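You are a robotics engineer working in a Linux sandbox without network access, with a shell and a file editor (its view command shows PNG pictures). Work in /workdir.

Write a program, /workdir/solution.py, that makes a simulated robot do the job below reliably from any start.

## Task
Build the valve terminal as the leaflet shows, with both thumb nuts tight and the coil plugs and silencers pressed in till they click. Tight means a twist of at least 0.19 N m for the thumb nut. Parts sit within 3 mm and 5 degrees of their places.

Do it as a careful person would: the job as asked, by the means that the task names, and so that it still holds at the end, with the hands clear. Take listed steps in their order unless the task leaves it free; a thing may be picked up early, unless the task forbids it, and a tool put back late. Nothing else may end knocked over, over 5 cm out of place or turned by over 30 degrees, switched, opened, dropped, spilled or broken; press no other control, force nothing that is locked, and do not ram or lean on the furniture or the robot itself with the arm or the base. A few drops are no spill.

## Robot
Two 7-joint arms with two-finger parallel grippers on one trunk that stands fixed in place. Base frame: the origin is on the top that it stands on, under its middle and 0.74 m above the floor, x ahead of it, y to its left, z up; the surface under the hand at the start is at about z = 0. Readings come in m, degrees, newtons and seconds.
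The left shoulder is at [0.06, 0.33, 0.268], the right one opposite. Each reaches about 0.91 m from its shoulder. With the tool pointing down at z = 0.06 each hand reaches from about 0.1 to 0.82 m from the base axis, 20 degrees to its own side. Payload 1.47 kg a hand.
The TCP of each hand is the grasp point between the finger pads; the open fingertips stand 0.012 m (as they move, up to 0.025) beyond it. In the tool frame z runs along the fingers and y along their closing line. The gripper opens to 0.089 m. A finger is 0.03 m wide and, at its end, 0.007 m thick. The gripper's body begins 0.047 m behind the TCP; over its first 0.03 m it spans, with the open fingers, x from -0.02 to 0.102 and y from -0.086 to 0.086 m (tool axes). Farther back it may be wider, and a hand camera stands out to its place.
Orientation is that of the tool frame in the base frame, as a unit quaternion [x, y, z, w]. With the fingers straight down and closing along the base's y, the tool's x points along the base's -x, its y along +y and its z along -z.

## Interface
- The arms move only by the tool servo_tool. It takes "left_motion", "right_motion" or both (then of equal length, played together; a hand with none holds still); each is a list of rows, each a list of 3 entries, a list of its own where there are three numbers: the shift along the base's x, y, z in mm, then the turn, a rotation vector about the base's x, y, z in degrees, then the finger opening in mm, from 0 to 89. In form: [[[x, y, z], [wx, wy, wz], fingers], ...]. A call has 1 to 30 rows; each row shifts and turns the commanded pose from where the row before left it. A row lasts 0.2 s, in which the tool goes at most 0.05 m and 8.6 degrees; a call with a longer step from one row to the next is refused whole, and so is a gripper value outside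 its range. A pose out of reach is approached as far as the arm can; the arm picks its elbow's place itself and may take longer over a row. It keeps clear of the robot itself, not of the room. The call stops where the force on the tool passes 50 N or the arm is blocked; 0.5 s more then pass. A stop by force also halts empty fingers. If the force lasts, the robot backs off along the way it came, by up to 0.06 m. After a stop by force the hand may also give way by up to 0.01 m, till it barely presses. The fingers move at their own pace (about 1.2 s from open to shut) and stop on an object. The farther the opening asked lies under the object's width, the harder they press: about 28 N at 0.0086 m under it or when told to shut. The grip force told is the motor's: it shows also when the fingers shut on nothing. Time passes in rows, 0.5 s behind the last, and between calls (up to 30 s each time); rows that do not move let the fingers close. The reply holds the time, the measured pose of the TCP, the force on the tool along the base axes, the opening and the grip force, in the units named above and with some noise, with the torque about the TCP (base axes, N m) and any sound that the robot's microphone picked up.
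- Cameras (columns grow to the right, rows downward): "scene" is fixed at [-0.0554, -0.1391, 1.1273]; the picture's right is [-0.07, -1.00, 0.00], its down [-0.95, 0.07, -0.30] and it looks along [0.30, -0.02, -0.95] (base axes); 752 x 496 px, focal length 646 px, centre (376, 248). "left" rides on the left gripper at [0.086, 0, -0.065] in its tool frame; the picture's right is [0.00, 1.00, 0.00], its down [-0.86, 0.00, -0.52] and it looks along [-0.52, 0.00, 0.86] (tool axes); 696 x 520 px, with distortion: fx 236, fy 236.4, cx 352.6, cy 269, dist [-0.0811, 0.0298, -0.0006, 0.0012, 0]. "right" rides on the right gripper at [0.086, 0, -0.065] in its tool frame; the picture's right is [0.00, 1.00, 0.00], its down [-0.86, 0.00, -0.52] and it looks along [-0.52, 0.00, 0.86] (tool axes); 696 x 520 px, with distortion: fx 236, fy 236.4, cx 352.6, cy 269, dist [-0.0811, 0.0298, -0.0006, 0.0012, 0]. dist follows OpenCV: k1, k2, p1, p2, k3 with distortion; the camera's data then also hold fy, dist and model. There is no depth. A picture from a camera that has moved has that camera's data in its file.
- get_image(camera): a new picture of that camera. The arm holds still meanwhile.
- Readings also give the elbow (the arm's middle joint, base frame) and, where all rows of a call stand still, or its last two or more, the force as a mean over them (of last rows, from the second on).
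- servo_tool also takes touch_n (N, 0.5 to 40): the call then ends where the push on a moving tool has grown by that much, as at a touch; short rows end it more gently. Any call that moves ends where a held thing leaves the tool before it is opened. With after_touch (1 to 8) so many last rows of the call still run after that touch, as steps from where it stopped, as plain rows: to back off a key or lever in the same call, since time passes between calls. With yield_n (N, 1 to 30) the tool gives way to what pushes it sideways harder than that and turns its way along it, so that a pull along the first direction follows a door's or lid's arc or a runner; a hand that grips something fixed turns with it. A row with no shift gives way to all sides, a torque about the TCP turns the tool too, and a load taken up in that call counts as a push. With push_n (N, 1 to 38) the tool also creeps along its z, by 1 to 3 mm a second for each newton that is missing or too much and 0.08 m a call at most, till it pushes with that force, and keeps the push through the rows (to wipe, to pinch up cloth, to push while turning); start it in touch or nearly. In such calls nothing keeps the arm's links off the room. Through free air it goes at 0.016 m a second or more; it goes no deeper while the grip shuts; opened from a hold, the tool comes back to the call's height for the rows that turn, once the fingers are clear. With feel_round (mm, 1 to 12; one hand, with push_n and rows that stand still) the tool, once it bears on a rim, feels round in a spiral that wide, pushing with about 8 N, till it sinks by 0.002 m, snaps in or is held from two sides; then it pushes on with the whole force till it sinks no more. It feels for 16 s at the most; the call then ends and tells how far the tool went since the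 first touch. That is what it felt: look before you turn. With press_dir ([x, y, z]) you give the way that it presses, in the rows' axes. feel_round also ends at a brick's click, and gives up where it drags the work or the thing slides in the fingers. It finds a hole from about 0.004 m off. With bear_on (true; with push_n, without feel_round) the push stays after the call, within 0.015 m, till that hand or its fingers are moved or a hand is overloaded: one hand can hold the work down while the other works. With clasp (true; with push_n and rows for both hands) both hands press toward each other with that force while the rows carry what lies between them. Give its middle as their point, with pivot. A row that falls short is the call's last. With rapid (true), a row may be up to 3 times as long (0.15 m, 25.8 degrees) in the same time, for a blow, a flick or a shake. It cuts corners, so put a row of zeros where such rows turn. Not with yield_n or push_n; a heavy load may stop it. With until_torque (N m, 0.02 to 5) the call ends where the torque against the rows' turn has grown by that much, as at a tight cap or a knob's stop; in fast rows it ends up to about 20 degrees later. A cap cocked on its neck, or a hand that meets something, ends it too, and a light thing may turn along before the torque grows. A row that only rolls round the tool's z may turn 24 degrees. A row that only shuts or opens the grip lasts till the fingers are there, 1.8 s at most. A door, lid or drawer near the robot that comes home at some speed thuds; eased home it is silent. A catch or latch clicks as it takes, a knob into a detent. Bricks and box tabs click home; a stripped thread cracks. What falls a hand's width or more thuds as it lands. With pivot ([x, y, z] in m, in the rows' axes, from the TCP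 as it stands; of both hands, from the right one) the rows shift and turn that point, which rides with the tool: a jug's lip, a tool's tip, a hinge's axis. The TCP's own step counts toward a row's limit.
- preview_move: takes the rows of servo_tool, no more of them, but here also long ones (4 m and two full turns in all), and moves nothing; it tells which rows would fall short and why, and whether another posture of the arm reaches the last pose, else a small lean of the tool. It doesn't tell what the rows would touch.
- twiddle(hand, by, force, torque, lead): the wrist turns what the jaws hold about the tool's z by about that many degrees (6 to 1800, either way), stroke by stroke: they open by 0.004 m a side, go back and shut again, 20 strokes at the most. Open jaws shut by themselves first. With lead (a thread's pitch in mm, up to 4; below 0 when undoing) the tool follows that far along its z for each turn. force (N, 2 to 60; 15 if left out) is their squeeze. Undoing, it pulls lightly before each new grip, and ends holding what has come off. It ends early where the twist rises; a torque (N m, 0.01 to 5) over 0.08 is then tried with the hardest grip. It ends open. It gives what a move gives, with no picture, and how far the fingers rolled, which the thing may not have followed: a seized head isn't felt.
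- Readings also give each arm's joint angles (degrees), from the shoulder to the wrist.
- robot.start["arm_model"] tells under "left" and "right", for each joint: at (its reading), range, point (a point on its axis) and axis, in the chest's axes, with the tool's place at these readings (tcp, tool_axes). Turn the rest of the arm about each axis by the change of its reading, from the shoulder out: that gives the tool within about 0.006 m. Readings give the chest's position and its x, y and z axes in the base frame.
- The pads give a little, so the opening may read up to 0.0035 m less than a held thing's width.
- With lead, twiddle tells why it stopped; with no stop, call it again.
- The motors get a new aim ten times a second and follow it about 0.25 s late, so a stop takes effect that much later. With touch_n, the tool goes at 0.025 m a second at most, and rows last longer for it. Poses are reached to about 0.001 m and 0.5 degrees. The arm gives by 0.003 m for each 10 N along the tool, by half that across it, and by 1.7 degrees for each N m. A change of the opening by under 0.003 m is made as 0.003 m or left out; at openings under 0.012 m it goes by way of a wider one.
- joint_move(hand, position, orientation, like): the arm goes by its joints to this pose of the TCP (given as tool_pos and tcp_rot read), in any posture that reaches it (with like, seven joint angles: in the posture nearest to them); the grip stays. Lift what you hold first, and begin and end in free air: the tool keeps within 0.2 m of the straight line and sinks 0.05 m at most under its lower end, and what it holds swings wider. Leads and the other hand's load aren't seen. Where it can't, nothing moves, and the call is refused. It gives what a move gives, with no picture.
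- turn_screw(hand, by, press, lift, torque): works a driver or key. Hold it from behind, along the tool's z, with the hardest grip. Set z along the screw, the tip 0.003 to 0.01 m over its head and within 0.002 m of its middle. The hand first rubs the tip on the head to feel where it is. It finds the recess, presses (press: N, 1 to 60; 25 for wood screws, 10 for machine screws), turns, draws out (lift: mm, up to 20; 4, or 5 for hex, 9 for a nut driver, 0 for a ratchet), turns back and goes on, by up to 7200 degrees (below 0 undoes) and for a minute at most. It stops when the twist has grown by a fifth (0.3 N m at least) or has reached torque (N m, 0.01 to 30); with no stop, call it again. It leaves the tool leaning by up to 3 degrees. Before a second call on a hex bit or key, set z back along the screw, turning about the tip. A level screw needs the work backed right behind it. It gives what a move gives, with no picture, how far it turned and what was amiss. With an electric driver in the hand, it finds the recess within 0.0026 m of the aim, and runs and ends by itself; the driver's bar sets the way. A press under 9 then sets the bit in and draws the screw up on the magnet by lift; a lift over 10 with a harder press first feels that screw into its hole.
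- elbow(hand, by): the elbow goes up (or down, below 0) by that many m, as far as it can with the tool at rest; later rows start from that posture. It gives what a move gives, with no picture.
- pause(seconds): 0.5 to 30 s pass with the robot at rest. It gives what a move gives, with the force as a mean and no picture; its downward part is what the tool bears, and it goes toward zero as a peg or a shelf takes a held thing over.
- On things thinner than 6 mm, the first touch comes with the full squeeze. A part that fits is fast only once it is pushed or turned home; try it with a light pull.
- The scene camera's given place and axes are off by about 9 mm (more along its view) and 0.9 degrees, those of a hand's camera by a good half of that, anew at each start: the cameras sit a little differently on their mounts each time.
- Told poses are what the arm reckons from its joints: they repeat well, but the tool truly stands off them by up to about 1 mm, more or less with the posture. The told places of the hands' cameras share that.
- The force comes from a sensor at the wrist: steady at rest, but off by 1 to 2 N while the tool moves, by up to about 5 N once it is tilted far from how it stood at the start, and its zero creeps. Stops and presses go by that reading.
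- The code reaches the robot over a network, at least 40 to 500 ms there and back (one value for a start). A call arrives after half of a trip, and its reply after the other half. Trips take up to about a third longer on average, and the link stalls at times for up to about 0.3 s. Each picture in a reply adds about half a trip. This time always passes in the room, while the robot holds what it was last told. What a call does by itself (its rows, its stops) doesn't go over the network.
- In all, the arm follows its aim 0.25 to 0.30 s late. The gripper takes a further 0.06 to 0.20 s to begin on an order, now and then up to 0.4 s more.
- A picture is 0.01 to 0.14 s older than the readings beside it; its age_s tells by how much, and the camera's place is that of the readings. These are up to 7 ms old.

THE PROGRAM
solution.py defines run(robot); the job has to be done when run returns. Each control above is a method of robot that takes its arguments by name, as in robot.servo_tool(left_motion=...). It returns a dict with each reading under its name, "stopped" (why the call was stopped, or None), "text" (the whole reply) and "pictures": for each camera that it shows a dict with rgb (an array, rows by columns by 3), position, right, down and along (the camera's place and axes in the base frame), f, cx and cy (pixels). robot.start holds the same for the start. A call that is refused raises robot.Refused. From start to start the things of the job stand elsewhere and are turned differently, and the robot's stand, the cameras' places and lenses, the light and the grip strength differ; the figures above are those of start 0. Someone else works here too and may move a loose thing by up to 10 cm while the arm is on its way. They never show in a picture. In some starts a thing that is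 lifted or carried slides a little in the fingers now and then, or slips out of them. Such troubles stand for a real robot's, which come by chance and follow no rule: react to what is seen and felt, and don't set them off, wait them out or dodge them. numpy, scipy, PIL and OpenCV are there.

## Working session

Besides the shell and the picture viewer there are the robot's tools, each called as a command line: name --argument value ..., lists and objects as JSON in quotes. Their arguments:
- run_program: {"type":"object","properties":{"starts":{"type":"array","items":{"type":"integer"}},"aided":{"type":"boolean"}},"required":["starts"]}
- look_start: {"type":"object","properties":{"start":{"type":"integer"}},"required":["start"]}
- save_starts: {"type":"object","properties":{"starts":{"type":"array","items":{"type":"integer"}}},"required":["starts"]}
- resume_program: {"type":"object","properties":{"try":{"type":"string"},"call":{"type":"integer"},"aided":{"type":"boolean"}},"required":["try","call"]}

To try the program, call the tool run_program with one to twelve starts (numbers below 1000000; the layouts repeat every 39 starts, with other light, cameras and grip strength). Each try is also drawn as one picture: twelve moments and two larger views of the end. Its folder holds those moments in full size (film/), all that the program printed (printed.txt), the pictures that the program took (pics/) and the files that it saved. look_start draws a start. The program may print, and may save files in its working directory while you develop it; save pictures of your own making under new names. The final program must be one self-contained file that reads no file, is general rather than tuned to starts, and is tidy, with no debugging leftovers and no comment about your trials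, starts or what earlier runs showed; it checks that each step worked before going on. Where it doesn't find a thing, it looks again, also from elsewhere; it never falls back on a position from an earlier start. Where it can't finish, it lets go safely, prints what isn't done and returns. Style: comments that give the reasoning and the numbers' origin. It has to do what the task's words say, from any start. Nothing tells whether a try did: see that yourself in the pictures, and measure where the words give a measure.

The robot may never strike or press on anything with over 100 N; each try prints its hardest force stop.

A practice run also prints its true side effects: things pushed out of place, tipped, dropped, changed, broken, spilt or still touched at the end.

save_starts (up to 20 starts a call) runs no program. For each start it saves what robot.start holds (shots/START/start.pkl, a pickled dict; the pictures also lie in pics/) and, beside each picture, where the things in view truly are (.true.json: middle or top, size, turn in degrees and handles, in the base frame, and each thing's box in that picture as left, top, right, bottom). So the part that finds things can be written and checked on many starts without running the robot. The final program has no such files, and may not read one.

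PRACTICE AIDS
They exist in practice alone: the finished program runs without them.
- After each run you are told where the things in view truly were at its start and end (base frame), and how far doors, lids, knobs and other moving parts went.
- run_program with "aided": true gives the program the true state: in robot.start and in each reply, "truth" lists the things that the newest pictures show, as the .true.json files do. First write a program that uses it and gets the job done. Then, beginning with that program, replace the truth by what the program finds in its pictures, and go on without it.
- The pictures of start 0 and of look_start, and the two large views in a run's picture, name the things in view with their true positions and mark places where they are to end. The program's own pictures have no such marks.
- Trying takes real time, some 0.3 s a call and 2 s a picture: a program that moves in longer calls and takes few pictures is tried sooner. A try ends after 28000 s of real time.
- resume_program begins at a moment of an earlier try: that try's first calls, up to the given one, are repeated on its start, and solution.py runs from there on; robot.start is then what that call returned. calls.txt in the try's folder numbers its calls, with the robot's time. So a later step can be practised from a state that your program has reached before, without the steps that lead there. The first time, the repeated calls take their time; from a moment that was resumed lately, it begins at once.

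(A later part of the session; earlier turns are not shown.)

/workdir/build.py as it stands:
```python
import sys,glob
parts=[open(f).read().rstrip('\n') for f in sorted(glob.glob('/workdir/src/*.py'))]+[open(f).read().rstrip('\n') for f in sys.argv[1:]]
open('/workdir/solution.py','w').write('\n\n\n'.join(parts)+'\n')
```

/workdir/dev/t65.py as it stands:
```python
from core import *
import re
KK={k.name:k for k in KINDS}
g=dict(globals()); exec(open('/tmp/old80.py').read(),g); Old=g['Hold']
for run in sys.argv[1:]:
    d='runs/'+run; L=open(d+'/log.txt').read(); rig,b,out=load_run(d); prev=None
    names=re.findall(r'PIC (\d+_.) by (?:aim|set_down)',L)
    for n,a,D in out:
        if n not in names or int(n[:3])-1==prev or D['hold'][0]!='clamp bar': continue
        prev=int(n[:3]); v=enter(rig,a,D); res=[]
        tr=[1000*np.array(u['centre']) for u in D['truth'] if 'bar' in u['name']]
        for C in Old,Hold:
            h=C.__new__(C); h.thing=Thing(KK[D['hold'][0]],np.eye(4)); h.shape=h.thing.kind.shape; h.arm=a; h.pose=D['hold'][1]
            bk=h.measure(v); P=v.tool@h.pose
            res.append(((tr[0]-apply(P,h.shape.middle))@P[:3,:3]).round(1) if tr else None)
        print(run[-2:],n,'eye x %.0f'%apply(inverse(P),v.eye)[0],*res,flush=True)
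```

```bash
cd /workdir; cat src/90_job.py
```

```text
# ---------------------------------------------------------------- the job

# A step of the leaflet: its part's place on the manifold, and three heights over that: from which the part slides on to it,
# at which it comes to rest (a nut on the thread's start, a push fit on its catch), and under which it is safe to let go.
Step = namedtuple("Step", "name kind place depth rest safe")
BAR_FOOT, NUT_FOOT = DECK + 30, DECK + 40
# A valve that has swivelled by 4 degrees in the fingers stays 2 mm high till it is let go.
STEPS = [Step(f"{kind.name} in station {number}", kind, shift(STATIONS[number - 1], 0, DECK), 6, 0, 3.3)
         for number, kind in ((1, WHITE), (2, BLUE), (3, WHITE), (5, BLUE), (4, BLANK))]
STEPS += [Step("clamp bar", CLAMP, shift(0, STUDS[0][1], BAR_FOOT), STUD_TOP - BAR_FOOT + 1, 0, 3.5)]
STEPS += [Step(f"{side} thumb nut", THUMB, shift(x, y, NUT_FOOT), STUD_TOP - NUT_FOOT, 6, 8.8)
          for side, (x, y) in zip(("left", "right"), STUDS)]
STEPS += [Step(f"coil plug in station {number}", COIL_PLUG, shift(STATIONS[number - 1], COIL_Y, DECK + COIL_TOP), 7.5, 4, 5.9)
          for number in (1, 2, 3, 5)]
STEPS += [Step(f"{side} silencer", MUFFLER, shift(x, y, PORT_TOP - STEM), STEM, 1.5, 8.5) for side, (x, y) in zip(("left", "right"), PORTS)]

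PUSH_FITS = (COIL_PLUG, MUFFLER)
NUTS = [step for step in STEPS if step.kind is THUMB]
Task = namedtuple("Task", "name action step")

PITCH = 1.0  # of the M6 studs
TIGHT = 0.26  # N m: the 0.19 that the task asks for, and a third more for the wrist's reading


@functools.lru_cache(maxsize=2)
def terminal(names):
    """The manifold with the parts of these steps on it, as one shape."""
    parts = [solid._replace(centre=solid.centre + step.place[:3, 3]) for step in STEPS if step.name in names
             for solid in step.kind.shape.solids]
    return Shape("terminal", MANIFOLD.solids + parts, spacing=1.5)


class Job:
    """Goes through the leaflet's steps, and checks each."""

    def __init__(self, robot):
        self.rig = Rig(robot)
        self.bench = Bench(self.rig)
        self.lookout = Lookout(self.bench)
        self.hands = Hands(self.lookout)
        self.fitted = {}  # the things in place, by their steps' names
        self.tasks = []
        for step in STEPS:
            self.tasks.append(Task(f"fitting the {step.name}", self.install, step))
            if step.kind in PUSH_FITS:
                self.tasks.append(Task(f"pressing in the {step.name}", self.press_home, step))
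            if step.kind is THUMB:
                self.tasks.append(Task(f"running down the {step.name}", self.run_down, step))
            if step is NUTS[-1]:  # a nut tightened alone would lever the bar's other end up, so they take turns
                self.tasks += [Task(f"{verb} the {nut.name}", self.tighten, nut)
                               for verb, nut in zip(("tightening", "tightening", "retightening"), (step, *NUTS))]
        self.done = set()  # the tasks' names
        self.setbacks = Counter()

    def left(self):
        return [task for task in self.tasks if task.name not in self.done]

    def build(self):
        self.lookout.begin()
        self.lookout.survey()
        for _ in range(8):
            if self.attempt(Task("making room", self.make_room, None)):
                break
        tries = Counter()
        while self.left():
            task = self.left()[0]
            tries[task.name] += 1
            if tries[task.name] > 30 or max(self.setbacks.values(), default=0) > 4:
                raise Setback(f"{task.name} does not succeed")
            if self.attempt(task):
                self.done.add(task.name)

    def attempt(self, task):
        """Has one go at a task, and clears up if that fails; tells whether the task is done."""
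        try:
            return task.action(task.step)
        except Setback as setback:
            print(f"{task.name}: {setback}")
            self.setbacks[task.name, str(setback)] += 1
            self.hands.recover()
            return False

    def finish(self):
        """Lets go and takes both hands well away."""
        if self.bench.manifold is not None:
            self.hands.recover()
            for arm in self.rig.arms:
                with contextlib.suppress(Setback):  # an arm that finds no way stays where it is, in free air
                    arm.travel(arm.parking, self.bench.space(arm))

    # ------------------------------------------------ getting a part to its place

    def make_room(self, _):
        """Moves one part that the growing terminal would hem in into the open; tells whether there was none."""
        bench, last = self.bench, {step.kind: index for index, step in enumerate(STEPS)}
        for thing in [thing for thing in bench.things if thing.kind in last]:
            later = [(bench.manifold @ step.place, solid) for step in STEPS[:last[thing.kind]] for solid in step.kind.shape.solids]
            near = Obstacles([(bench.manifold, SKYLINE)]).clearance(carry(thing.pose, thing.kind.spheres), 100) < 100
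            if near and later and bench.hemmed_in(thing, later):
                if self.lookout.inspect(thing):
                    return False
                if self.shift(thing, bench.plan(thing, bench.manifold @ STEPS[last[thing.kind]].place, put_downs=(1,))):
                    return False
        return True

    def shift(self, thing, move):
        """Puts a part down elsewhere by a move, or drags it if there is none; tells whether there was a way."""
        if move:
            self.hands.pick(thing, move)
            self.hands.set_down(move.place)
        elif move := self.bench.plan_drag(thing):
            self.hands.drag(thing, move)
        return bool(move)

    def install(self, step):
        """Makes one move towards a step; tells whether its part is in place now."""
        goal = self.bench.manifold @ step.place
        things = sorted(self.lookout.find(step.kind), key=lambda thing: length(thing.middle - goal[:3, 3]))
        for thing in things:
            if thing.unsure:
                self.lookout.inspect(thing)
                return False
            step_off = difference(goal, step.kind.twin_near(thing.pose, goal))
            # A part that was lost from sight may stand on its place after all; till it is made fast, it may lean there.
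            if length(step_off[:2]) < 2.5 and -2.5 < step_off[2] < step.safe and length(step_off[3:5]) < (12 if step.rest else 3):
                return self.adopt(step, thing, step_off[2])
        # One that has fallen may lie in the others' way, and so goes first.
        for thing, move in itertools.chain(self.choices([thing for thing in things if thing.studied], goal), self.choices(things, goal)):
            if self.lookout.inspect(thing):
                return False
            if move and move.fits:
                self.hands.pick(thing, move)
                return self.insert(step)
            if self.shift(thing, move):
                return False
        self.bench.barred.clear()
        for thing in things:  # it may lie otherwise than it seemed
            thing.unsure = True
        raise Setback(f"there is no way to get hold of the {step.kind.name}")

    def choices(self, things, goal):
        """Parts with their first moves towards a goal: easy ones, then ones by way of the table, then with no move at all."""
        easy = [(thing, move) for thing in things if (move := self.bench.plan(thing, goal, (0,))) and move_cost(move) < AWKWARD]
        yield from sorted(easy, key=lambda choice: move_cost(choice[1]))
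        yield from ((thing, move) for thing in things if (move := self.bench.plan(thing, goal)))
        yield from ((thing, None) for thing in things)

    def adopt(self, step, thing, height):
        """Books a part as standing on its place, this high over its seat."""
        thing.pose, thing.fitted, thing.height = self.bench.manifold @ step.place, True, max(height, 0)
        self.fitted[step.name] = thing
        return True

    def manifold_in(self, view, step, extra=()):
        """The manifold's pose as this picture shows it round a step's place, which cancels the errors of arm and camera."""
        shape = terminal(frozenset(self.fitted) - {step.name}).around(step.place[:3, 3], 100 + step.kind.shape.bounds.half[0])
        loose = [solid for thing in self.bench.things if not thing.fitted for solid in thing.solids]
        cover = Obstacles(view.hand(1.5) + loose + list(extra))
        return fit_pose(shape, self.bench.manifold, [(view, cover)], stiffness((0.8, 0.8, 0.5, 0.15, 0.15, 0.15)), (5, 4, 3, 2, 1.5, 1.5))

    def aim(self, step):
        """The tool's pose that puts the held part in its place, from one picture that shows both."""
        hold, arm = self.hands.hold, self.hands.hold.arm
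        view = arm.look()
        if hold.lost or hold.measure(view) < 0.3:
            raise Setback(f"the {step.kind.name} does not sit well in the fingers")
        manifold = self.manifold_in(view, step, [(view.tool @ hold.pose, solid) for solid in hold.shape.solids])
        tool = manifold @ inverse(self.bench.manifold) @ hold.move.place.pose @ inverse(hold.pose)
        # The planned pose has room; one that makes up for a slide may not.
        way = np.array([raised(tool, height) for height in (0, 8, 16, 30)])
        if (self.bench.space(arm).for_hand(way, hand_spheres(hold.move.grasp.width)).min() < -1
                or length(difference(tool, hold.move.place.pose @ hold.move.grasp.tool)[3:]) > 20):
            raise Setback(f"the {step.kind.name} has slid too far in the fingers")
        return tool

    def insert(self, step):
        """Takes the held part to its place and makes it fast there."""
        hands, hold, arm = self.hands, self.hands.hold, self.hands.hold.arm
        self.rig.heard = ""
        hands.carry_to(hold.move.place)
        tool = self.aim(step)
        arm.go(raised(tool, max(LIFT, step.depth + 12)), touch_n=8)
        for _ in range(3):
            arm.go(raised(tool, step.depth + 8), touch_n=8, rest=1)
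            tool = self.aim(step)
            arm.go(raised(tool, step.depth + 3), touch_n=8, rest=1)
            if self.seat(step, arm, tool):
                break
            if hold.lost:
                raise Setback(f"the {step.kind.name} slipped")
            arm.servo(raised(arm.aim, step.depth + 8 + tool[2, 3] - arm.aim[2, 3]), pace=8)
        else:
            raise Setback(f"the {step.kind.name} does not go in")
        thing = hands.let_go(hold.move.place.opening)
        self.adopt(step, thing, arm.tool[2, 3] - tool[2, 3])
        if step.kind is THUMB:  # at once, since it only balances on the stud's tip
            self.spin(step, arm, tool)
        hands.withdraw(arm)
        if step.kind not in PUSH_FITS and abs(self.locate(step, arm)) > step.safe:  # a push fit is checked as it is pressed
            self.lose(step)
        return True

    def seat(self, step, arm, tool):
        """Lowers the part by touch and feels for its way in if it stands on a rim; tells whether it came to rest."""
        unloaded = arm.force
        arm.servo(raised(arm.aim, -step.depth - 8), pace=2, touch_n=5)
        if arm.tool[2, 3] - tool[2, 3] > step.rest + 1.5 and not self.hands.hold.lost:
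            arm.servo(rest=3, push_n=8, feel_round=3, press_dir=[0, 0, -1])
            arm.relax(unloaded)
        off = (arm.tool - tool)[:3, 3]
        return "snap" in self.rig.heard or (not self.hands.hold.lost and length(off[:2]) < 7 and -3 < off[2] < step.safe)

    def locate(self, step, arm):
        """Looks for a part that was let go on its place; gives how high it stands above its seat."""
        view, thing = arm.look(), self.fitted[step.name]
        place = self.manifold_in(view, step) @ step.place
        guesses = [raised(place, height) for height in np.arange(0, step.depth + 2, 3)]
        for prior in stiffness((0.3, 0.3, 3, 0.5, 0.5, 0.5)), ON_PLACE:  # the less play it is given sideways, the truer its height
            pose, backing = best_fit(view, step.kind.shape, guesses, self.lookout.cover(view, thing, 1), prior)
            if backing > 0.45:
                thing.height = pose[2, 3] - place[2, 3]
                return thing.height
        self.lose(step)

    def lose(self, step):
        """Takes back a step whose part is not where it should be, so that the place is studied."""
        thing = self.fitted.pop(step.name)
        self.done -= {task.name for task in self.tasks if task.step is step}
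        thing.pose, thing.fitted, thing.sharpness, thing.unsure = raised(thing.pose, thing.height), False, np.inf, True
        self.lookout.miss(step.kind, thing.middle)
        raise Setback(f"the {step.kind.name} is not seen on its place")

    # ------------------------------------------------ the nuts

    def twiddle(self, arm, degrees, **options):
        reply = self.rig.call("twiddle", hand=arm.side, by=degrees, force=15, lead=PITCH * np.sign(degrees), **options)
        arm.aim, arm.asked = arm.tool, arm.opening
        return reply

    def grip_nut(self, arm, tool, height):
        """Brings the open fingers round a nut, however the wrist is rolled."""
        arm.go(shift(*(tool[:3, 3] + height * Z - arm.aim[:3, 3])) @ arm.aim, pace=5, touch_n=8, rest=1)

    def spin(self, step, arm, tool):
        """Turns a nut down its stud till it is just clear of the bar."""
        for _ in range(6):
            height = self.locate(step, arm)
            if height < 0.9:
                return
            self.grip_nut(arm, tool, height)
            if self.twiddle(arm, max(90, 360 * min(height - 0.3, 4) / PITCH))["stopped"] and height < 5:
                return

    def come_over(self, step, grasps, gap):
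        """Brings a hand plumb over a part on its place; gives the arm and the tool's pose for one of these grasps."""
        bench, thing = self.bench, self.fitted[step.name]
        options = [(access.cost + grasp.cost + 20 * arm.parked, arm, grasp, access) for arm in self.rig.arms for grasp in grasps
                   if (access := bench.access(arm, bench.space(arm, thing, parked=True), step.kind, grasp, thing.pose[None], (gap,)))]
        if not options:
            bench.barred.clear()
            raise Setback("neither hand gets at it")
        _, arm, grasp, access = min(options, key=lambda option: option[0])
        self.hands.approach(arm, access, access.pose @ grasp.tool)
        tool = self.manifold_in(arm.look(), step, thing.solids) @ step.place @ grasp.tool
        with self.bench.barring(arm, tool):
            arm.go(raised(tool, LIFT), touch_n=8)
        return arm, tool

    def come_to_nut(self, step):
        return self.come_over(step, [THUMB.fitting[0]._replace(tool=twin @ THUMB.fitting[0].tool) for twin in THUMB.twins[::3]], 6)

    def run_down(self, step):
        """Spins a nut down that was found again half way."""
        if self.fitted[step.name].height > 1.5:
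            arm, tool = self.come_to_nut(step)
            self.grip_nut(arm, tool, self.fitted[step.name].height)
            self.spin(step, arm, tool)
            self.hands.withdraw(arm)
            if self.locate(step, arm) > 2.5:
                raise Setback("it does not go down its stud")
        return True

    def tighten(self, step):
        arm, tool = self.come_to_nut(step)
        stalls = 0
        for _ in range(5):
            self.grip_nut(arm, tool, 1)
            reply = self.twiddle(arm, 720, torque=TIGHT)
            # It is tight once a fresh grip meets the whole torque at once, or a second grip meets it too.
            if "rose to the torque" in (reply["stopped"] or ""):
                stalls += 1 + (reply["fingers rolled"] < 45)
            if stalls > 1:
                self.hands.withdraw(arm)
                return True
        raise Setback("it does not get tight")

    # ------------------------------------------------ the push fits

    def press_home(self, step):
        """Presses a plug or silencer in with the shut fingertips, which unlike a grip leave it free to line itself up."""
        top = 2 * step.kind.shape.middle
        arm, tool = self.come_over(step, pinch(top, -Z, X, 0) + pinch(top, -Z, Y, 0), 0)
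        for force in (22, 26, 31, 36):  # push fits take up to 30 N
            # The fingertips have to meet its top between these heights.
            if arm.servo(raised(tool, step.safe + 3), pace=3, touch_n=6) or not arm.servo(raised(tool, -7), pace=2, touch_n=3):
                self.lose(step)
            arm.servo(rest=8, push_n=force, press_dir=[0, 0, -1], yield_n=2)
            home = "snap" in self.rig.heard  # a click as the push eases off is worth one more push
            arm.servo(rest=8, push_n=2, press_dir=[0, 0, -1])
            if home:
                break
        height = arm.tool[2, 3] - tool[2, 3]
        self.hands.withdraw(arm)
        if height < (2.5 if "snap" in self.rig.heard else 1.5):
            return True
        # It has jammed askew; a squeeze from either side sets it upright.
        for closing in X, Y:
            arm, tool = self.come_over(step, pinch(top - 14 * Z, -Z, closing, step.kind.fitting[0].width), 3)
            arm.go(raised(tool, height), pace=5, touch_n=8, rest=1)
            opening = arm.asked
            arm.grip(0)
            arm.grip(opening)
            self.hands.withdraw(arm)
        raise Setback(f"it stays {height:.1f} mm high")


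def run(robot):
    job = Job(robot)
    try:
        job.build()
    except Setback as setback:
        print(f"Stopped: {setback}. Not done: {', '.join(task.name for task in job.left())}.")
    job.finish()
```

```bash
cd /workdir; export OMP_NUM_THREADS=1; sed -i "s/or D\['hold'\]\[0\]!='clamp bar'/or not D['hold'] or D['hold'][0]!='clamp bar'/" dev/t65.py; cat dev/core.py; python build.py dev/dbg.py; (timeout 550 python dev/t65.py $(cd runs; ls -d 027_* 028_*) 2>&1 | tail -70)
```

```text
import sys,glob,pickle,json,time,os
sys.path.insert(0,'/workdir/dev'); sys.path.insert(0,'/workdir')
for _f in sorted(glob.glob('/workdir/src/*.py')): exec(compile(open(_f).read(),_f,'exec'))
from mont import mont
np.set_printoptions(suppress=True,precision=2,linewidth=200)
def load(f):
    d=pickle.load(open(f,'rb'))
    if isinstance(d,dict) and 'P' in d and np.ndim(d['P']['rgb'])<3: d['P']['rgb']=cv2.imdecode(d['P']['rgb'],1)
    return d
def tool_of(st,h):
    T=shift(*(1000*np.array(st[h+'_tool_pos']))); T[:3,:3]=Rotation.from_quat(st[h+'_tcp_rot']).as_matrix(); return T
def start_view(s,h):
    d=load(f'/workdir/shots/{s}/start.pkl'); T=tool_of(d,h); c=Camera(d['pictures'][h],T)
    return View(c,d['pictures'][h],1000*d[h+'_grip_width'])
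def file_view(f,cam,h):
    d=load(f); return View(cam,d['P'],1000*d['state'][h+'_grip_width'])
NOTHING=Obstacles([])
def overlay(view,items,scale=1,around=None,size=None,cover=NOTHING,gamma=0.8):
    im=(255*(np.clip(view.rgb[:,:,::-1],0,255)/255)**gamma).astype(np.uint8); o=np.zeros(2)
    if around is not None:
        c=view.pixels(np.array([around]))[0]; o=np.round(c-np.array(size)/2)
        im=cv2.warpAffine(im,np.array([[1,0,-o[0]],[0,1,-o[1]]],float),tuple(size))
    im=cv2.resize(im,None,fx=scale,fy=scale,interpolation=cv2.INTER_CUBIC)
    for shape,pose in items:
        p=apply(pose,shape.outline(apply(inverse(pose),view.eye))[0])
        if len(p)==0: continue
        p=p[~cover.hide(view.eye,p-2*unit(p-view.eye),0.6)]
        if len(p)==0: continue
        for u in (view.pixels(p)-o+0.5)*scale-0.5:
            if np.abs(u).max()<1e4: cv2.circle(im,tuple(np.round(u).astype(int)),0 if scale<2 else 1,(0,255,0),-1)
    return cv2.rotate(im,cv2.ROTATE_180)
def label(im,t): cv2.putText(im,t,(4,14),0,0.45,(0,255,255),1); return im
def truth_pose(t):
    n=t['name']; c=1000*np.array(t['centre'])
    return c,t['yaw'],t['tilt']
class Fake:
    def __init__(self,start): self.start=start
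    class Refused(Exception): pass
def load_run(d):
    """rig, bench (calibrated) and a list of (name, arm, view, data) for a logged run"""
    rig=Rig(Fake(load(d+'/start.pkl'))); b=Bench(rig); b.manifold,mounts=load(d+'/cal.pkl')
    for a,m in zip(rig.arms,mounts): a.camera.mount=m
    out=[]
    for f in sorted(glob.glob(d+'/[0-9][0-9][0-9]_*.pkl')):
        D=load(f); n=os.path.basename(f)[:-4]; a=rig.arms[n[4]=='r']; out.append((n,a,D))
    return rig,b,out
def enter(rig,a,D):
    for arm in rig.arms: arm.note(D['state'])
    return a.view_of({'pictures':{a.side:D['P']}})
import inspect as _i
def diag_reconstruct():
    """reconstruct() with its locals kept in DIAG"""
    s=open('/workdir/src/68_reading.py').read(); s=s[s.index('def reconstruct'):]
    k=s.rindex('    return thing if'); s=s[:k]+'    DIAG.clear(); DIAG.update(locals())\n'+s[k:]
    g=globals(); exec(s,g); return g['reconstruct']
DIAG={}
39 039_r eye x 117 [ 0.9  1.9 -0.2] [ 6.9  1.9 -0.2]
39 043_l eye x 131 [ 0.9 -0.5 -0.2] [ 0.6 -0.5 -0.2]
45 053_l eye x 120 [-0.1  0.3 -2.1] [-0.1  0.3 -2.1]
46 044_r eye x -47 [-2.1  0.1 -2.1] [-2.1  0.1 -2.1]
47 040_l eye x 123 [ 1.5 -0.5 -0.8] [ 4.6 -0.6 -0.8]
47 044_l eye x 124 [ 0.1  0.2 -0.6] [-0.3  0.2 -0.6]
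48 052_r eye x -47 [ 1.6 -1.3 -0.8] [ 1.6 -1.3 -0.8]
49 048_r eye x -53 [ 2.1  0.7 -1.5] [ 2.1  0.7 -1.5]
53 062_r eye x 120 [0.2 1.6 0.6] [0.5 1.6 0.6]
54 046_l eye x 206 [2.6 0.7 0.2] [2.2 0.7 0.2]
54 050_l eye x 123 [-0.2  0.   0.4] [-0.3  0.   0.4]
55 049_r eye x -50 [ 0.4 -1.5 -1.1] [ 0.4 -1.5 -1.1]
56 040_l eye x 124 [-0.7 -0.3 -0.8] [-0.7 -0.3 -0.8]
57 046_r eye x -53 [-0.3  0.4 -0.3] [-0.3  0.4 -0.3]
58 038_r eye x -54 [-0.4  0.7 -0.5] [-0.4  0.7 -0.5]
40 051_l eye x 117 [-0.4 -0.2 -0.8] [-0.5 -0.2 -0.8]
41 049_l eye x -178 [0.2 0.3 0.4] [0.3 0.2 0.4]
41 053_l eye x 123 [-1.2 -0.5 -0.2] [-1.2 -0.5 -0.2]
42 050_r eye x 120 [ 0.6 -2.2 -0.5] [-1.6 -2.2 -0.5]
42 052_r eye x 121 [ 0.4 -1.7  0.2] [-1.8 -1.6  0.2]
42 054_r eye x 126 [ 4.  -0.1 -1.8] [ 1.6 -0.1 -1.8]
42 062_r eye x 122 [-1.7 -1.7  0.2] [-1.8 -1.7  0.2]
43 059_l eye x 128 [-0.7 -0.1  0.4] [-0.4 -0.1  0.4]
44 013_l eye x -143 [-1.3 -0.4 -0.7] [-0.4 -0.4 -0.7]
44 061_l eye x 121 [0.9 0.7 0.6] [0.3 0.8 0.6]
50 048_r eye x 119 [-1.6 -0.  -0.4] [-1.3 -0.  -0.4]
51 038_r eye x -52 [ 1.1  0.2 -0.2] [ 1.1  0.2 -0.2]
52 068_r eye x -50 [-0.2 -0.4 -0.4] [-0.2 -0.4 -0.4]
57 046_r eye x -53 [ 0.3 -0.5 -0.3] [ 0.3 -0.5 -0.3]
92 039_l eye x -198 [1.5 0.2 0.8] [2.5 0.3 0.8]
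92 043_l eye x 117 [ 4.   0.  -0.1] [ 0.6  0.  -0.1]
92 045_l eye x 115 [ 3.6 -0.1  0.6] [-2.  -0.1  0.6]
92 047_l eye x 118 [ 4.4 -0.2  0.3] [ 1.1 -0.1  0.3]
92 052_l eye x 117 [ 1.7 -0.1  0.4] [-1.3 -0.2  0.4]
93 065_l eye x -209 [-0.1 -0.3 -0.4] [ 0.2 -0.3 -0.4]
93 072_l eye x 122 [ 0.7 -0.6  0.1] [ 0.5 -0.6  0.1]
94 055_r eye x -49 [ 0.2 -0.9 -0.6] [ 0.2 -0.9 -0.6]
```

```bash
cd /workdir; grep -nE "^  #5[5-9][0-9]|^  #60[0-5]" runs/028_start44/log.txt | cut -c1-330 | sed -n 1,60p
```

```text
775:  #550 1434s joint r  [ 192.3 -345.1  132.5] F [0.6 0.  0.3] w 38.0 T [-0.02  0.06  0.05] q [ -7 -14 -30 156  12  88 152] dR    dq 1.4
777:  #552 1436s joint r  [ 196.7 -354.8  158.4] F [ 0.3 -0.2 -0.1] w 38.0 T [0.03 0.04 0.01] q [  7  -3 -52 148  17  99 160] dR    dq 0.3
779:  #554 1437s joint r  [ 168.6 -354.   198.4] F [ 0.3 -0.1  0. ] w 38.0 T [0.02 0.04 0.01] q [ 16  -8 -58 146  10 109 161] dR    dq 0.5
781:  #556 1439s joint r  [ 182.  -360.1  198.4] F [ 0.5 -0.3  0. ] w 38.0 T [0.02 0.03 0.03] q [ 20  -4 -68 145  15 110 169] dR    dq 2.5
782:  #557 1441s joint r  [ 127.7 -407.2  184. ] F [0.9 0.3 0. ] w 38.0 T [0.   0.06 0.08] q [ 47  20 -98 145   7 109 161] dR    dq 0.9
783:  #558 1442s joint r  [ 104.4 -421.9  102.7] F [0.3 0.  0. ] w 38.0 T [0.01 0.05 0.03] q [ 33  45 -94 154  27  96 145] dR    dq 2.5
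784:  #559 PIC 102_r by look_again
786:  #560 1444s servo r  [ 104.3 -421.3  103. ] F [ 0.3 -0.3  0.2] w 38.0 T [0.02 0.04 0.01] q [ 32  45 -94 154  27  96 146] dR    
787:  #561 1447s servo r {'touch_n': 8} [ 104.6 -421.2   53.4] F [ 0.5 -0.2  0.1] w 38.0 T [0.01 0.04 0.03] q [ 22  45 -79 154  34  88 145] dR    
788:  #562 1449s servo r {'touch_n': 8} [ 104.6 -421.9   27.9] F [ 0.3 -0.1  0.2] w 38.0 T [0.   0.03 0.02] q [ 16  47 -72 153  38  84 144] dR    
789:  #563 PIC 103_r by pick
791:  #564 1451s servo r  [ 104.8 -421.8   27.9] F [ 0.7 -0.1  0.1] w 18.0 T [0.01 0.07 0.07] q [ 16  47 -72 153  38  84 144] dR    
793:  #565 1452s servo r  [ 104.5 -421.5   33.4] F [0.2 0.1 0.1] w 18.0 T [-0.02  0.02  0.01] q [ 17  45 -73 153  36  84 145] dR   {'right hand out of reach, approached as far as the arm can': "row 1 (row 1: the arm would meet the robot's body; short by 0.003 m and 0.0 degrees)"} 
795:  #566 1454s servo r  [ 104.6 -421.7   33.3] F [0.4 0.1 0.1] w 18.0 T [-0.03  0.05  0.04] q [ 17  45 -73 153  36  84 145] dR   {'right hand out of reach, approached as far as the arm can': "row 1 (row 1: the arm would meet the robot's body; short by 0.008 m and 0.0 degrees)"} 
796:  #567 1455s servo r  [ 104.6 -421.7   33.3] F [0.7 0.  0.1] w 18.0 T [-0.01  0.07  0.06] q [ 17  45 -73 153  36  84 145] dR   {'right hand out of reach, approached as far as the arm can': "row 1 (row 1: the arm would meet the robot's body; short by 0.023 m and 0.0 degrees)"} 
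797:  #568 1457s joint r  [ 176.3 -419.3   48.6] F [ 0.5 -1.8  0.6] w 18.0 T [ 0.09  0.01 -0.2 ] q [ 39  29 -47 145   1  78 143] dR  stopped (right hand): the force on the tool passed its limit at 60 N ( {'stops so far': '1, the hardest at 60 N'} dq 8.3
798:  #569 1458s servo r  [ 176.3 -418.7   72.8] F [ 0.6  0.  -0.3] w 18.0 T [ 0.01  0.08 -0.04] q [ 42  24 -51 146  -3  82 145] dR   {'stops so far': '1, the hardest at 60 N'} 
799:  #570 1460s servo r  [ 175.9 -419.   103.1] F [ 0.7 -0.1 -0.3] w 18.0 T [ 0.02  0.1  -0.04] q [ 45  16 -55 146  -7  88 149] dR   {'stops so far': '1, the hardest at 60 N'} 
800:  #571 1462s joint r  [ 173.1 -409.2  134.1] F [0.7 0.2 0.3] w 18.0 T [ 0.02  0.02 -0.02] q [ 50   6 -56 147 -12  95 154] dR   {'stops so far': '1, the hardest at 60 N'} dq 0.4
801:  #572 1463s joint r  [ 233.6 -355.9  122.5] F [ 0.2  0.  -0.1] w 18.0 T [ 0.03  0.04 -0.03] q [ 54   0 -31 148 -22  89 156] dR   {'stops so far': '1, the hardest at 60 N'} dq 7.0
802:  #573 1465s joint r  [ 275.4 -254.6  132.9] F [ 0.6 -0.1  0.5] w 18.0 T [ 0.12  0.06 -0.07] q [ 45  -6   8 149 -32  83 157] dR   {'stops so far': '1, the hardest at 60 N'} dq 0.6
803:  #574 1467s joint r  [ 254.3 -126.3  159.1] F [0.5 0.1 0.4] w 18.0 T [ 0.08  0.09 -0.06] q [ 41 -12  42 151 -42  77 158] dR   {'stops so far': '1, the hardest at 60 N'} dq 0.7
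804:  #575 1468s joint r  [332.9 -26.9 167.4] F [ 0.2 -0.1  0.6] w 18.0 T [0.05 0.1  0.01] q [ 28  -7  47 150 -78  60 159] dR   {'stops so far': '1, the hardest at 60 N'} dq 0.6
805:  #576 1470s joint r  [338.8  47.8 147.2] F [0.3 0.  0.4] w 18.0 T [0.   0.08 0.01] q [  24   -2   43  149 -114   44  159] dR   {'stops so far': '1, the hardest at 60 N'} dq 10.7
806:  #577 1472s joint r  [307.6  57.8 102.9] F [ 0.4 -0.1  0.1] w 18.0 T [0.01 0.05 0.05] q [   2    2   58  148 -151   27  160] dR   {'stops so far': '1, the hardest at 60 N'} dq 2.2
807:  #578 PIC 104_r by set_down
809:  #579 1476s servo r {'touch_n': 8} [307.6  57.5  52.9] F [ 0.5 -0.3  0.5] w 18.0 T [0.   0.09 0.07] q [   5   17   53  150 -152   41  153] dR   {'stops so far': '1, the hardest at 60 N'} 
810:  #580 1477s servo r {'touch_n': 5} [308.2  57.8  34.1] F [ 0.5 -0.2  0.4] w 18.0 T [0.   0.07 0.06] q [   6   23   51  150 -154   45  152] dR   {'stops so far': '1, the hardest at 60 N'} 
811:  #581 1479s servo r {'touch_n': 3} [307.5  58.4  28.4] F [ 0.1 -0.3  1.1] w 18.0 T [0.   0.05 0.05] q [   7   24   50  149 -154   47  151] dR  stopped in row 6 (right hand): the force on the tool changed by as muc {'stops so far': '1, the hardest at 60 N'} 
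812:  #582 1481s servo r  [307.9  57.5  28.5] F [0.6 0.1 0.5] w 38.4 T [-0.03  0.1   0.04] q [   7   24   50  150 -155   47  152] dR   {'stops so far': '1, the hardest at 60 N'} 
813:  #583 1482s servo r  [307.2  57.3  53.7] F [0.5 0.3 0.2] w 38.4 T [0.   0.06 0.03] q [   4   17   54  150 -152   41  153] dR   {'stops so far': '1, the hardest at 60 N'} 
814:  #584 1484s servo r  [307.2  56.9  97.9] F [ 0.3 -0.1  0.2] w 38.4 T [0.01 0.04 0.03] q [   1    3   59  149 -151   28  160] dR   {'stops so far': '1, the hardest at 60 N'} 
815:  #585 PIC 105_r by set_down
817:  #586 PIC 106_r by recover
821:  #587 1488s joint r  [ 522.3 -109.3  248. ] F [0.2 0.2 0.5] w 38.4 T [ 0.04  0.05 -0.02] q [  -8   -9   47  145 -117   47  129] dR   {'stops so far': '1, the hardest at 60 N'} dq 3.6
822:  #588 1490s joint r  [ 515.2 -367.6  378.2] F [0.  0.  0.6] w 38.4 T [ 0.11  0.04 -0.01] q [-22 -22  42 140 -83  66 100] dR   {'stops so far': '1, the hardest at 60 N'} dq 1.2
823:  #589 1493s joint r  [ 296.6 -638.1  380.3] F [0.5 0.1 0.3] w 38.4 T [ 0.06  0.06 -0.06] q [-53 -24  22 126 -41  79  49] dR   {'stops so far': '1, the hardest at 60 N'} dq 1.2
824:  #590 1494s joint r  [ 118.7 -662.1  403.6] F [ 0.8 -0.1  0.3] w 38.4 T [0.04 0.14 0.  ] q [-77 -25  -2 112  -1  93   1] dR   {'stops so far': '1, the hardest at 60 N'} dq 3.1
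825:  #591 1497s servo l  [117.7 662.5 404.5] F [ 0.2  0.6 -0.5] w 38.4 T [-0.12  0.04 -0.01] q [-77 -25  -3 112  -1  93   1] dR   {'stops so far': '1, the hardest at 60 N'} 
826:  #592 1499s joint l  [215.5 561.5 379.8] F [ 0.2  0.6 -0.3] w 38.4 T [-0.11  0.03 -0.01] q [-47 -32  -5 120  -4  98  28] dR   {'stops so far': '1, the hardest at 60 N'} dq 0.5
827:  #593 1500s joint l  [246.2 453.  354.6] F [ 0.3  0.3 -0.4] w 38.4 T [-0.06  0.07  0.  ] q [-18 -39  -7 128  -7 104  56] dR   {'stops so far': '1, the hardest at 60 N'} dq 0.4
828:  #594 1502s joint l  [227.  368.2 327.7] F [ 0.   0.9 -0.6] w 38.4 T [-0.12  0.05  0.04] q [ 10 -46  -9 135 -10 109  82] dR   {'stops so far': '1, the hardest at 60 N'} dq 0.4
829:  #595 1504s joint l  [314.6 300.8 260.5] F [ 0.1  1.3 -0.3] w 38.4 T [-0.14  0.02  0.05] q [ 38 -24 -14 134 -20  96 102] dR   {'stops so far': '1, the hardest at 60 N'} dq 3.3
830:  #596 1505s joint l  [344.4 182.5 179.4] F [-0.1  1.  -1. ] w 38.4 T [-0.05  0.01 -0.02] q [ 68  -4 -19 134 -31  83 124] dR   {'stops so far': '1, the hardest at 60 N'} dq 4.5
831:  #597 1507s joint l  [307.9  57.2 103.1] F [-0.1  1.5 -0.6] w 38.4 T [-0.11 -0.06 -0.15] q [100  16 -27 132 -43  71 146] dR   {'stops so far': '1, the hardest at 60 N'} dq 3.1
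832:  #598 PIC 107_l by look_again
834:  #599 1509s servo l  [306.8  58.  103.4] F [ 0.   1.2 -1.2] w 38.4 T [-0.04 -0.1  -0.11] q [100  16 -27 133 -43  71 146] dR   {'stops so far': '1, the hardest at 60 N'} 
835:  #600 1512s servo l {'touch_n': 8} [306.3  57.4  53.7] F [ 0.   1.4 -0.9] w 38.4 T [-0.09 -0.08 -0.14] q [ 98  24 -25 132 -42  64 149] dR   {'stops so far': '1, the hardest at 60 N'} 
836:  #601 1514s servo l {'touch_n': 8} [306.3  58.2  28.4] F [-0.3  1.4 -0.9] w 38.4 T [-0.08 -0.08 -0.15] q [ 97  28 -25 132 -42  61 151] dR   {'stops so far': '1, the hardest at 60 N'} 
837:  #602 PIC 108_l by pick
839:  #603 1516s servo l  [306.2  58.2  28.5] F [-0.2  1.5 -0.7] w 18.0 T [-0.11 -0.07 -0.16] q [ 97  28 -25 132 -42  61 151] dR   {'stops so far': '1, the hardest at 60 N'} 
841:  #604 1518s servo l  [306.   58.4  52.9] F [ 0.1  1.2 -1.1] w 18.0 T [-0.06 -0.08 -0.11] q [ 98  24 -25 132 -42  64 150] dR   {'stops so far': '1, the hardest at 60 N'} 
842:  #605 1519s servo l  [306.4  58.6 102.8] F [-0.2  1.4 -1.1] w 18.0 T [-0.07 -0.11 -0.16] q [ 99  15 -25 133 -43  71 146] dR   {'stops so far': '1, the hardest at 60 N'} 
```

```bash
cd /workdir; cat src/40_vision.py; sed -n 1,200p src/20_parts.py
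```

```text
# ---------------------------------------------------------------- pictures

class Camera:
    """A hand camera: its lens, and where it sits on the hand, as told and as measured."""

    def __init__(self, picture, tool):
        self.focal = np.array([picture["f"], picture.get("fy", picture["f"])])
        self.centre = np.array([picture["cx"], picture["cy"]]) - 0.5  # told from the first pixel's corner
        self.distortion = np.array(picture.get("dist", np.zeros(5)), float)
        self.told_mount = inverse(tool) @ self.told_pose(picture)
        self.mount = self.told_mount.copy()
        self.size = columns, rows = np.array(np.shape(picture["rgb"])[1::-1])
        self.coarse_rays = self.rays(np.stack(np.meshgrid(np.arange(0.5, columns, 2), np.arange(0.5, rows, 2)), -1))
        self.table_colour = None

    @staticmethod
    def told_pose(picture):
        return frame(picture["right"], picture["down"], picture["along"], 1000 * np.array(picture["position"]))

    def pixels(self, points):
        """Where points in the camera's frame show; those far outside the lens's field go far outside the picture."""
        k1, k2, p1, p2, k3 = self.distortion.tolist()
        depth = np.maximum(points[..., 2], 1e-3)
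        x, y = np.clip(points[..., 0] / depth, -3, 3), np.clip(points[..., 1] / depth, -3, 3)
        r2 = x * x + y * y
        radial = 1 + r2 * (k1 + r2 * (k2 + r2 * k3))
        bent = [x * radial + 2 * p1 * x * y + p2 * (r2 + 2 * x * x), y * radial + p1 * (r2 + 2 * y * y) + 2 * p2 * x * y]
        return np.stack(bent, -1) * self.focal + self.centre

    def shows(self, pixels, border=3):
        return ((pixels >= border) & (pixels < self.size - 1 - border)).all(-1)

    def rays(self, pixels):
        flat = ((np.asarray(pixels, float) - self.centre) / self.focal).reshape(-1, 1, 2)
        straight = cv2.undistortPointsIter(flat, np.eye(3), self.distortion, None, None, (cv2.TERM_CRITERIA_COUNT, 20, 0))
        return unit(np.column_stack([straight[:, 0], np.ones(len(flat))]))


class View:
    """One picture, with the pose and the opening of the hand that took it."""

    def __init__(self, camera, picture, opening):
        self.camera, self.opening = camera, opening
        self.tool = camera.told_pose(picture) @ inverse(camera.told_mount)
        self.rgb = cv2.GaussianBlur(np.asarray(picture["rgb"], np.float32), (0, 0), 0.6)
        self.shows, self.size = camera.shows, camera.size

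    @property
    def pose(self):
        return self.tool @ self.camera.mount

    @property
    def eye(self):
        return self.pose[:3, 3]

    def hand(self, grown):
        return hand_in_view(self.tool, self.opening, grown)

    def pixels(self, points):
        return self.camera.pixels(apply(inverse(self.pose), points))

    def scale(self, point):
        """Pixels per mm at a point."""
        return self.camera.focal[0] / length(point - self.eye)

    def sample(self, image, pixels):
        """The image's values at pixels (rows x columns x 2)."""
        return cv2.remap(image, pixels.astype(np.float32), None, cv2.INTER_LINEAR, borderMode=cv2.BORDER_REPLICATE)


# Where the picture's edges lie from a shape's outline: for each outline point its miss in pixels,
# how the outline moves when the point does (pixels per mm, base axes), and a weight of 0 to 1.
Match = namedtuple("Match", "points slopes misses weights solids")


def match_edges(view, shape, pose, cover, reach):
    """Looks across the outline, up to reach pixels either way, for the step in colour that belongs to it."""
    points, outward, solids, along = shape.outline(apply(inverse(pose), view.eye))
    points, outward, along = apply(pose, points), outward @ pose[:3, :3].T, unit(along) @ pose[:3, :3].T
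    pixels = view.pixels(points)
    keep = view.shows(pixels)
    keep[keep] = ~cover.hide(view.eye, points[keep] - 2 * unit(points[keep] - view.eye), 0.6)
    points, outward, along, solids, pixels = points[keep], outward[keep], along[keep], solids[keep], pixels[keep]
    if not len(points):
        return Match(points, points, np.zeros(0), np.zeros(0), solids)
    motion = np.stack([(view.pixels(points + 0.05 * axis) - pixels) / 0.05 for axis in (X, Y, Z)], -1)
    tangent = unit((motion @ along[..., None])[..., 0])
    normal = tangent[:, ::-1] * (1, -1)
    normal *= np.sign((normal * (motion @ outward[..., None])[..., 0]).sum(1))[:, None]

    offsets = np.arange(-np.ceil(reach) - 1, np.ceil(reach) + 1.25, 0.5)
    across = pixels[:, None] + offsets[:, None] * normal[:, None]
    profile = sum(view.sample(view.rgb, across + side * tangent[:, None]) for side in (-0.8, 0, 0.8)) / 3
    step = length(profile[:, 2:] - profile[:, :-2])
    before, strength, after = step[:, :-2], step[:, 1:-1], step[:, 2:]
    # Grain makes steps of 2 to 3 grey levels a pixel; beyond 10 an edge is as sure as it gets.
    merit = (strength >= before) * (strength > after) * strength / (strength + 10)
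    merit = merit * np.exp(-0.5 * (offsets[2:-2] / (0.7 * reach)) ** 2)
    rows, best = np.arange(len(points)), merit.argmax(1)
    a, b, c = before[rows, best], strength[rows, best], after[rows, best]
    misses = offsets[2:-2][best] + 0.25 * np.clip((a - c) / np.minimum(a - 2 * b + c, -1e-6), -1, 1)
    weights = (merit[rows, best] > 0) * np.clip((b - 3) / 9, 0, 1)
    return Match(points, (normal[:, None] @ motion)[:, 0], misses, weights, solids)


def normal_equations(match, pivot, reach):
    """Robust least-squares terms for a shift (mm) and a turn (degrees) of the matched points about a pivot."""
    slopes = np.hstack([match.slopes, np.radians(np.cross(match.points - pivot, match.slopes))])
    # Neighbouring points share their errors, so each counts as if it were good to a pixel only.
    weights = match.weights / (1 + (match.misses / (0.3 * reach)) ** 2) ** 2
    return slopes.T @ (slopes * weights[:, None]), slopes.T @ (weights * match.misses)


def stiffness(spread, axes=np.eye(4)):
    """The information that says: off by about spread (three shifts, three turns) along and about these axes."""
    both = np.kron(np.eye(2), axes[:3, :3])
    return both @ np.diag(1 / np.square(spread, dtype=float)) @ both.T


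def fit_pose(shape, pose, sights, prior, reaches=(4, 3, 2, 2, 1.5, 1.5), expected=None):
    """Moves a pose till the outline lies on the edges in all sights, each a view with what covers the thing there.

    The prior holds the thing's middle near the expected pose, or near the first guess.
    """
    to_middle = shift(*shape.middle)
    middle, anchor = pose @ to_middle, (pose if expected is None else expected) @ to_middle
    for reach in reaches:
        hessian, pull = prior.copy(), prior @ difference(middle, anchor)
        for view, cover in sights:
            match = match_edges(view, shape, middle @ inverse(to_middle), cover, reach)
            more_hessian, more_pull = normal_equations(match, middle[:3, 3], reach)
            hessian, pull = hessian + more_hessian, pull + more_pull
        middle = moved(middle, np.linalg.solve(hessian, pull))
    return middle @ inverse(to_middle)


def support(shape, pose, sights):
    """The share of a shape's visible outline that lies on edges in the pictures."""
    hits = []
    for view, cover in sights:
        match = match_edges(view, shape, pose, cover, 2)
        slack = 0.6 + 0.25 * view.scale(apply(pose, shape.middle))  # grain, and what the shape is off by
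        hits += list(match.weights * (np.abs(match.misses) < slack))
    return sum(hits) / max(len(hits), 10)


def best_fit(view, shape, guesses, cover, prior):
    """Of the fits from several first guesses, the one with the most support, and that support."""
    poses = [fit_pose(shape, guess, [(view, cover)], prior, (5, 4, 3, 2, 1.5, 1.5)) for guess in guesses]
    return max(((pose, support(shape, pose, [(view, cover)])) for pose in poses), key=lambda fit: fit[1])
# ---------------------------------------------------------------- the kit, as measured in close pictures

# The manifold's frame: origin on the table under its middle, x from station 1 to 5, y to the back.
DECK = 30.0
PINS = (-19.5, 19.5)  # two at each station, for the holes in the underside of a valve or the block
STATIONS = [-72.0, -36.0, 0.0, 36.0, 72.0]
STUDS = [(-121.8, -11.9), (121.8, -11.9)]
PORTS = [(-155.0, 18.0), (155.0, 18.0)]
SLEEVE_TOP, STUD_TOP, PORT_TOP = 59.0, 81.0, 46.4

GASKETS = Shape("gaskets", [box((x - 10.3, x + 10.3), (-26.3, 26.3), (DECK, DECK + 0.15), "black") for x in STATIONS], spacing=2.0)
MANIFOLD = Shape("manifold", [
    box((-188.2, 188.2), (-45, 45), (0, 5), "dark", 0.6),
    box((-170, 170), (-34, 34), (5, DECK), "light", 1.6),
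    *GASKETS.solids,
    *[rod(x, y, 2.5, (DECK, DECK + 6)) for x in STATIONS for y in PINS],
    *[rod(x, y, 5.0, (DECK, SLEEVE_TOP)) for x, y in STUDS],
    *[rod(x, y, 3.0, (SLEEVE_TOP, STUD_TOP)) for x, y in STUDS],
    *[rod(x, y, 8.0, (DECK, PORT_TOP - 4)) for x, y in PORTS],
    *[rod(x, y, 8.0, (PORT_TOP - 4, PORT_TOP), "blue", 0.5) for x, y in PORTS],
    *[box((x - 1, x + 11), (-53, -33), (10, 24)) for x in STATIONS]], spacing=2.0)

# Each part's frame stands as the part does when fitted, with the origin under its middle.
COIL_Y, COIL_TOP, SPIGOT_TOP = 16.0, 52.0, 59.2


def valve(name, colour):
    return Shape(name, [
        box((-10.9, 10.9), (-26.8, 26.8), (0, 30), colour, 0.8),
        box((-10.7, 10.7), (COIL_Y - 10.7, COIL_Y + 10.7), (30, COIL_TOP), "black", 1.5),
        box((-4.3, 4.3), (COIL_Y - 4.3, COIL_Y + 4.3), (COIL_TOP, SPIGOT_TOP), "brass", 1.0)])


WHITE_VALVE, BLUE_VALVE = valve("white valve", "light"), valve("blue valve", "blue")
BLOCK = Shape("blanking block", [box((-10.9, 10.9), (-26.8, 26.8), (0, 30), "black", 0.8)])
BAR = Shape("clamp bar", [box((-132.8, 132.8), (-6.9, 6.9), (0, 10), "red", 0.5),
                          *[rod(x, 0, 3.6, (10, 10.1), "red") for x, _ in STUDS]], spacing=1.5)
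NUT = Shape("thumb nut", [rod(0, 0, 12.3, (5.2, 17), "brass", 0.5), rod(0, 0, 7, (0, 5.2), "brass"),
                          rod(0, 0, 3, (17, 17.1), "black"), rod(0, 0, 3, (-0.1, 0), "black")])
PLUG = Shape("coil plug", [box((-8.85, 8.85), (-8.85, 8.85), (0, 21.9), "orange", 0.6), rod(0, 0, 5.2, (21.9, 27), "black", 0.8)])
STEM = 13.7
SILENCER = Shape("silencer", [rod(0, 0, 2.9, (0, STEM), "light", 0.8), rod(0, 0, 8.4, (STEM, 20.4), "light", 0.3),
                              rod(0, 0, 7.7, (20.4, 35), "brown", 0.3), rod(0, 0, 7.2, (35, 49.5), "brown", 1.5)])
HOLDER = Shape("silencer holder", [box((-45, 45), (-16, 16), (0, 18), "dark", 0.5)], spacing=1.5)
SKYLINE = box((-83, 83), (-27, 27), (0, 109))  # the room on the manifold that the valves with their plugs come to take


def leaflet(pose, grown=0.0):
    """The leaflet as posed solids: its floor, the sheet that leans back from the floor's front, and the prop behind that."""
    floor = box((-210 - grown, 210 + grown), (-99.5, 99.5), (0, 1))
    sheet = box((-210 - grown, 210 + grown), (-grown, 4 + 2 * grown), (0, 304 + grown))
    prop = box((-150 - grown, 150 + grown), (45, 96 + grown), (0, 255 + grown))
    return [(pose, floor), (pose @ shift(y=-99.5) @ turn(-30 * X), sheet), (pose, prop)]


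# The work place round the manifold: the table's top, the wall behind it, and the side tables with what stands on them.
TABLE = box((-615, 615), (-380, 415), (-30, 0), "table")
SURROUNDINGS = [box((-1500, 1500), (415, 700), (0, 1500)),
                box((-1500, -650), (-600, 415), (0, 300)), box((650, 1500), (-600, 415), (0, 300))]
# The leaflet stands about 260 behind the manifold, turned by up to 15 degrees; till it is found, this is kept free.
LEAFLET_ZONE = [(shift(y=100) @ turn(-20 * X), box((-370, 370), (0, 40), (0, 285))), (np.eye(4), box((-370, 370), (200, 415), (0, 268)))]
```

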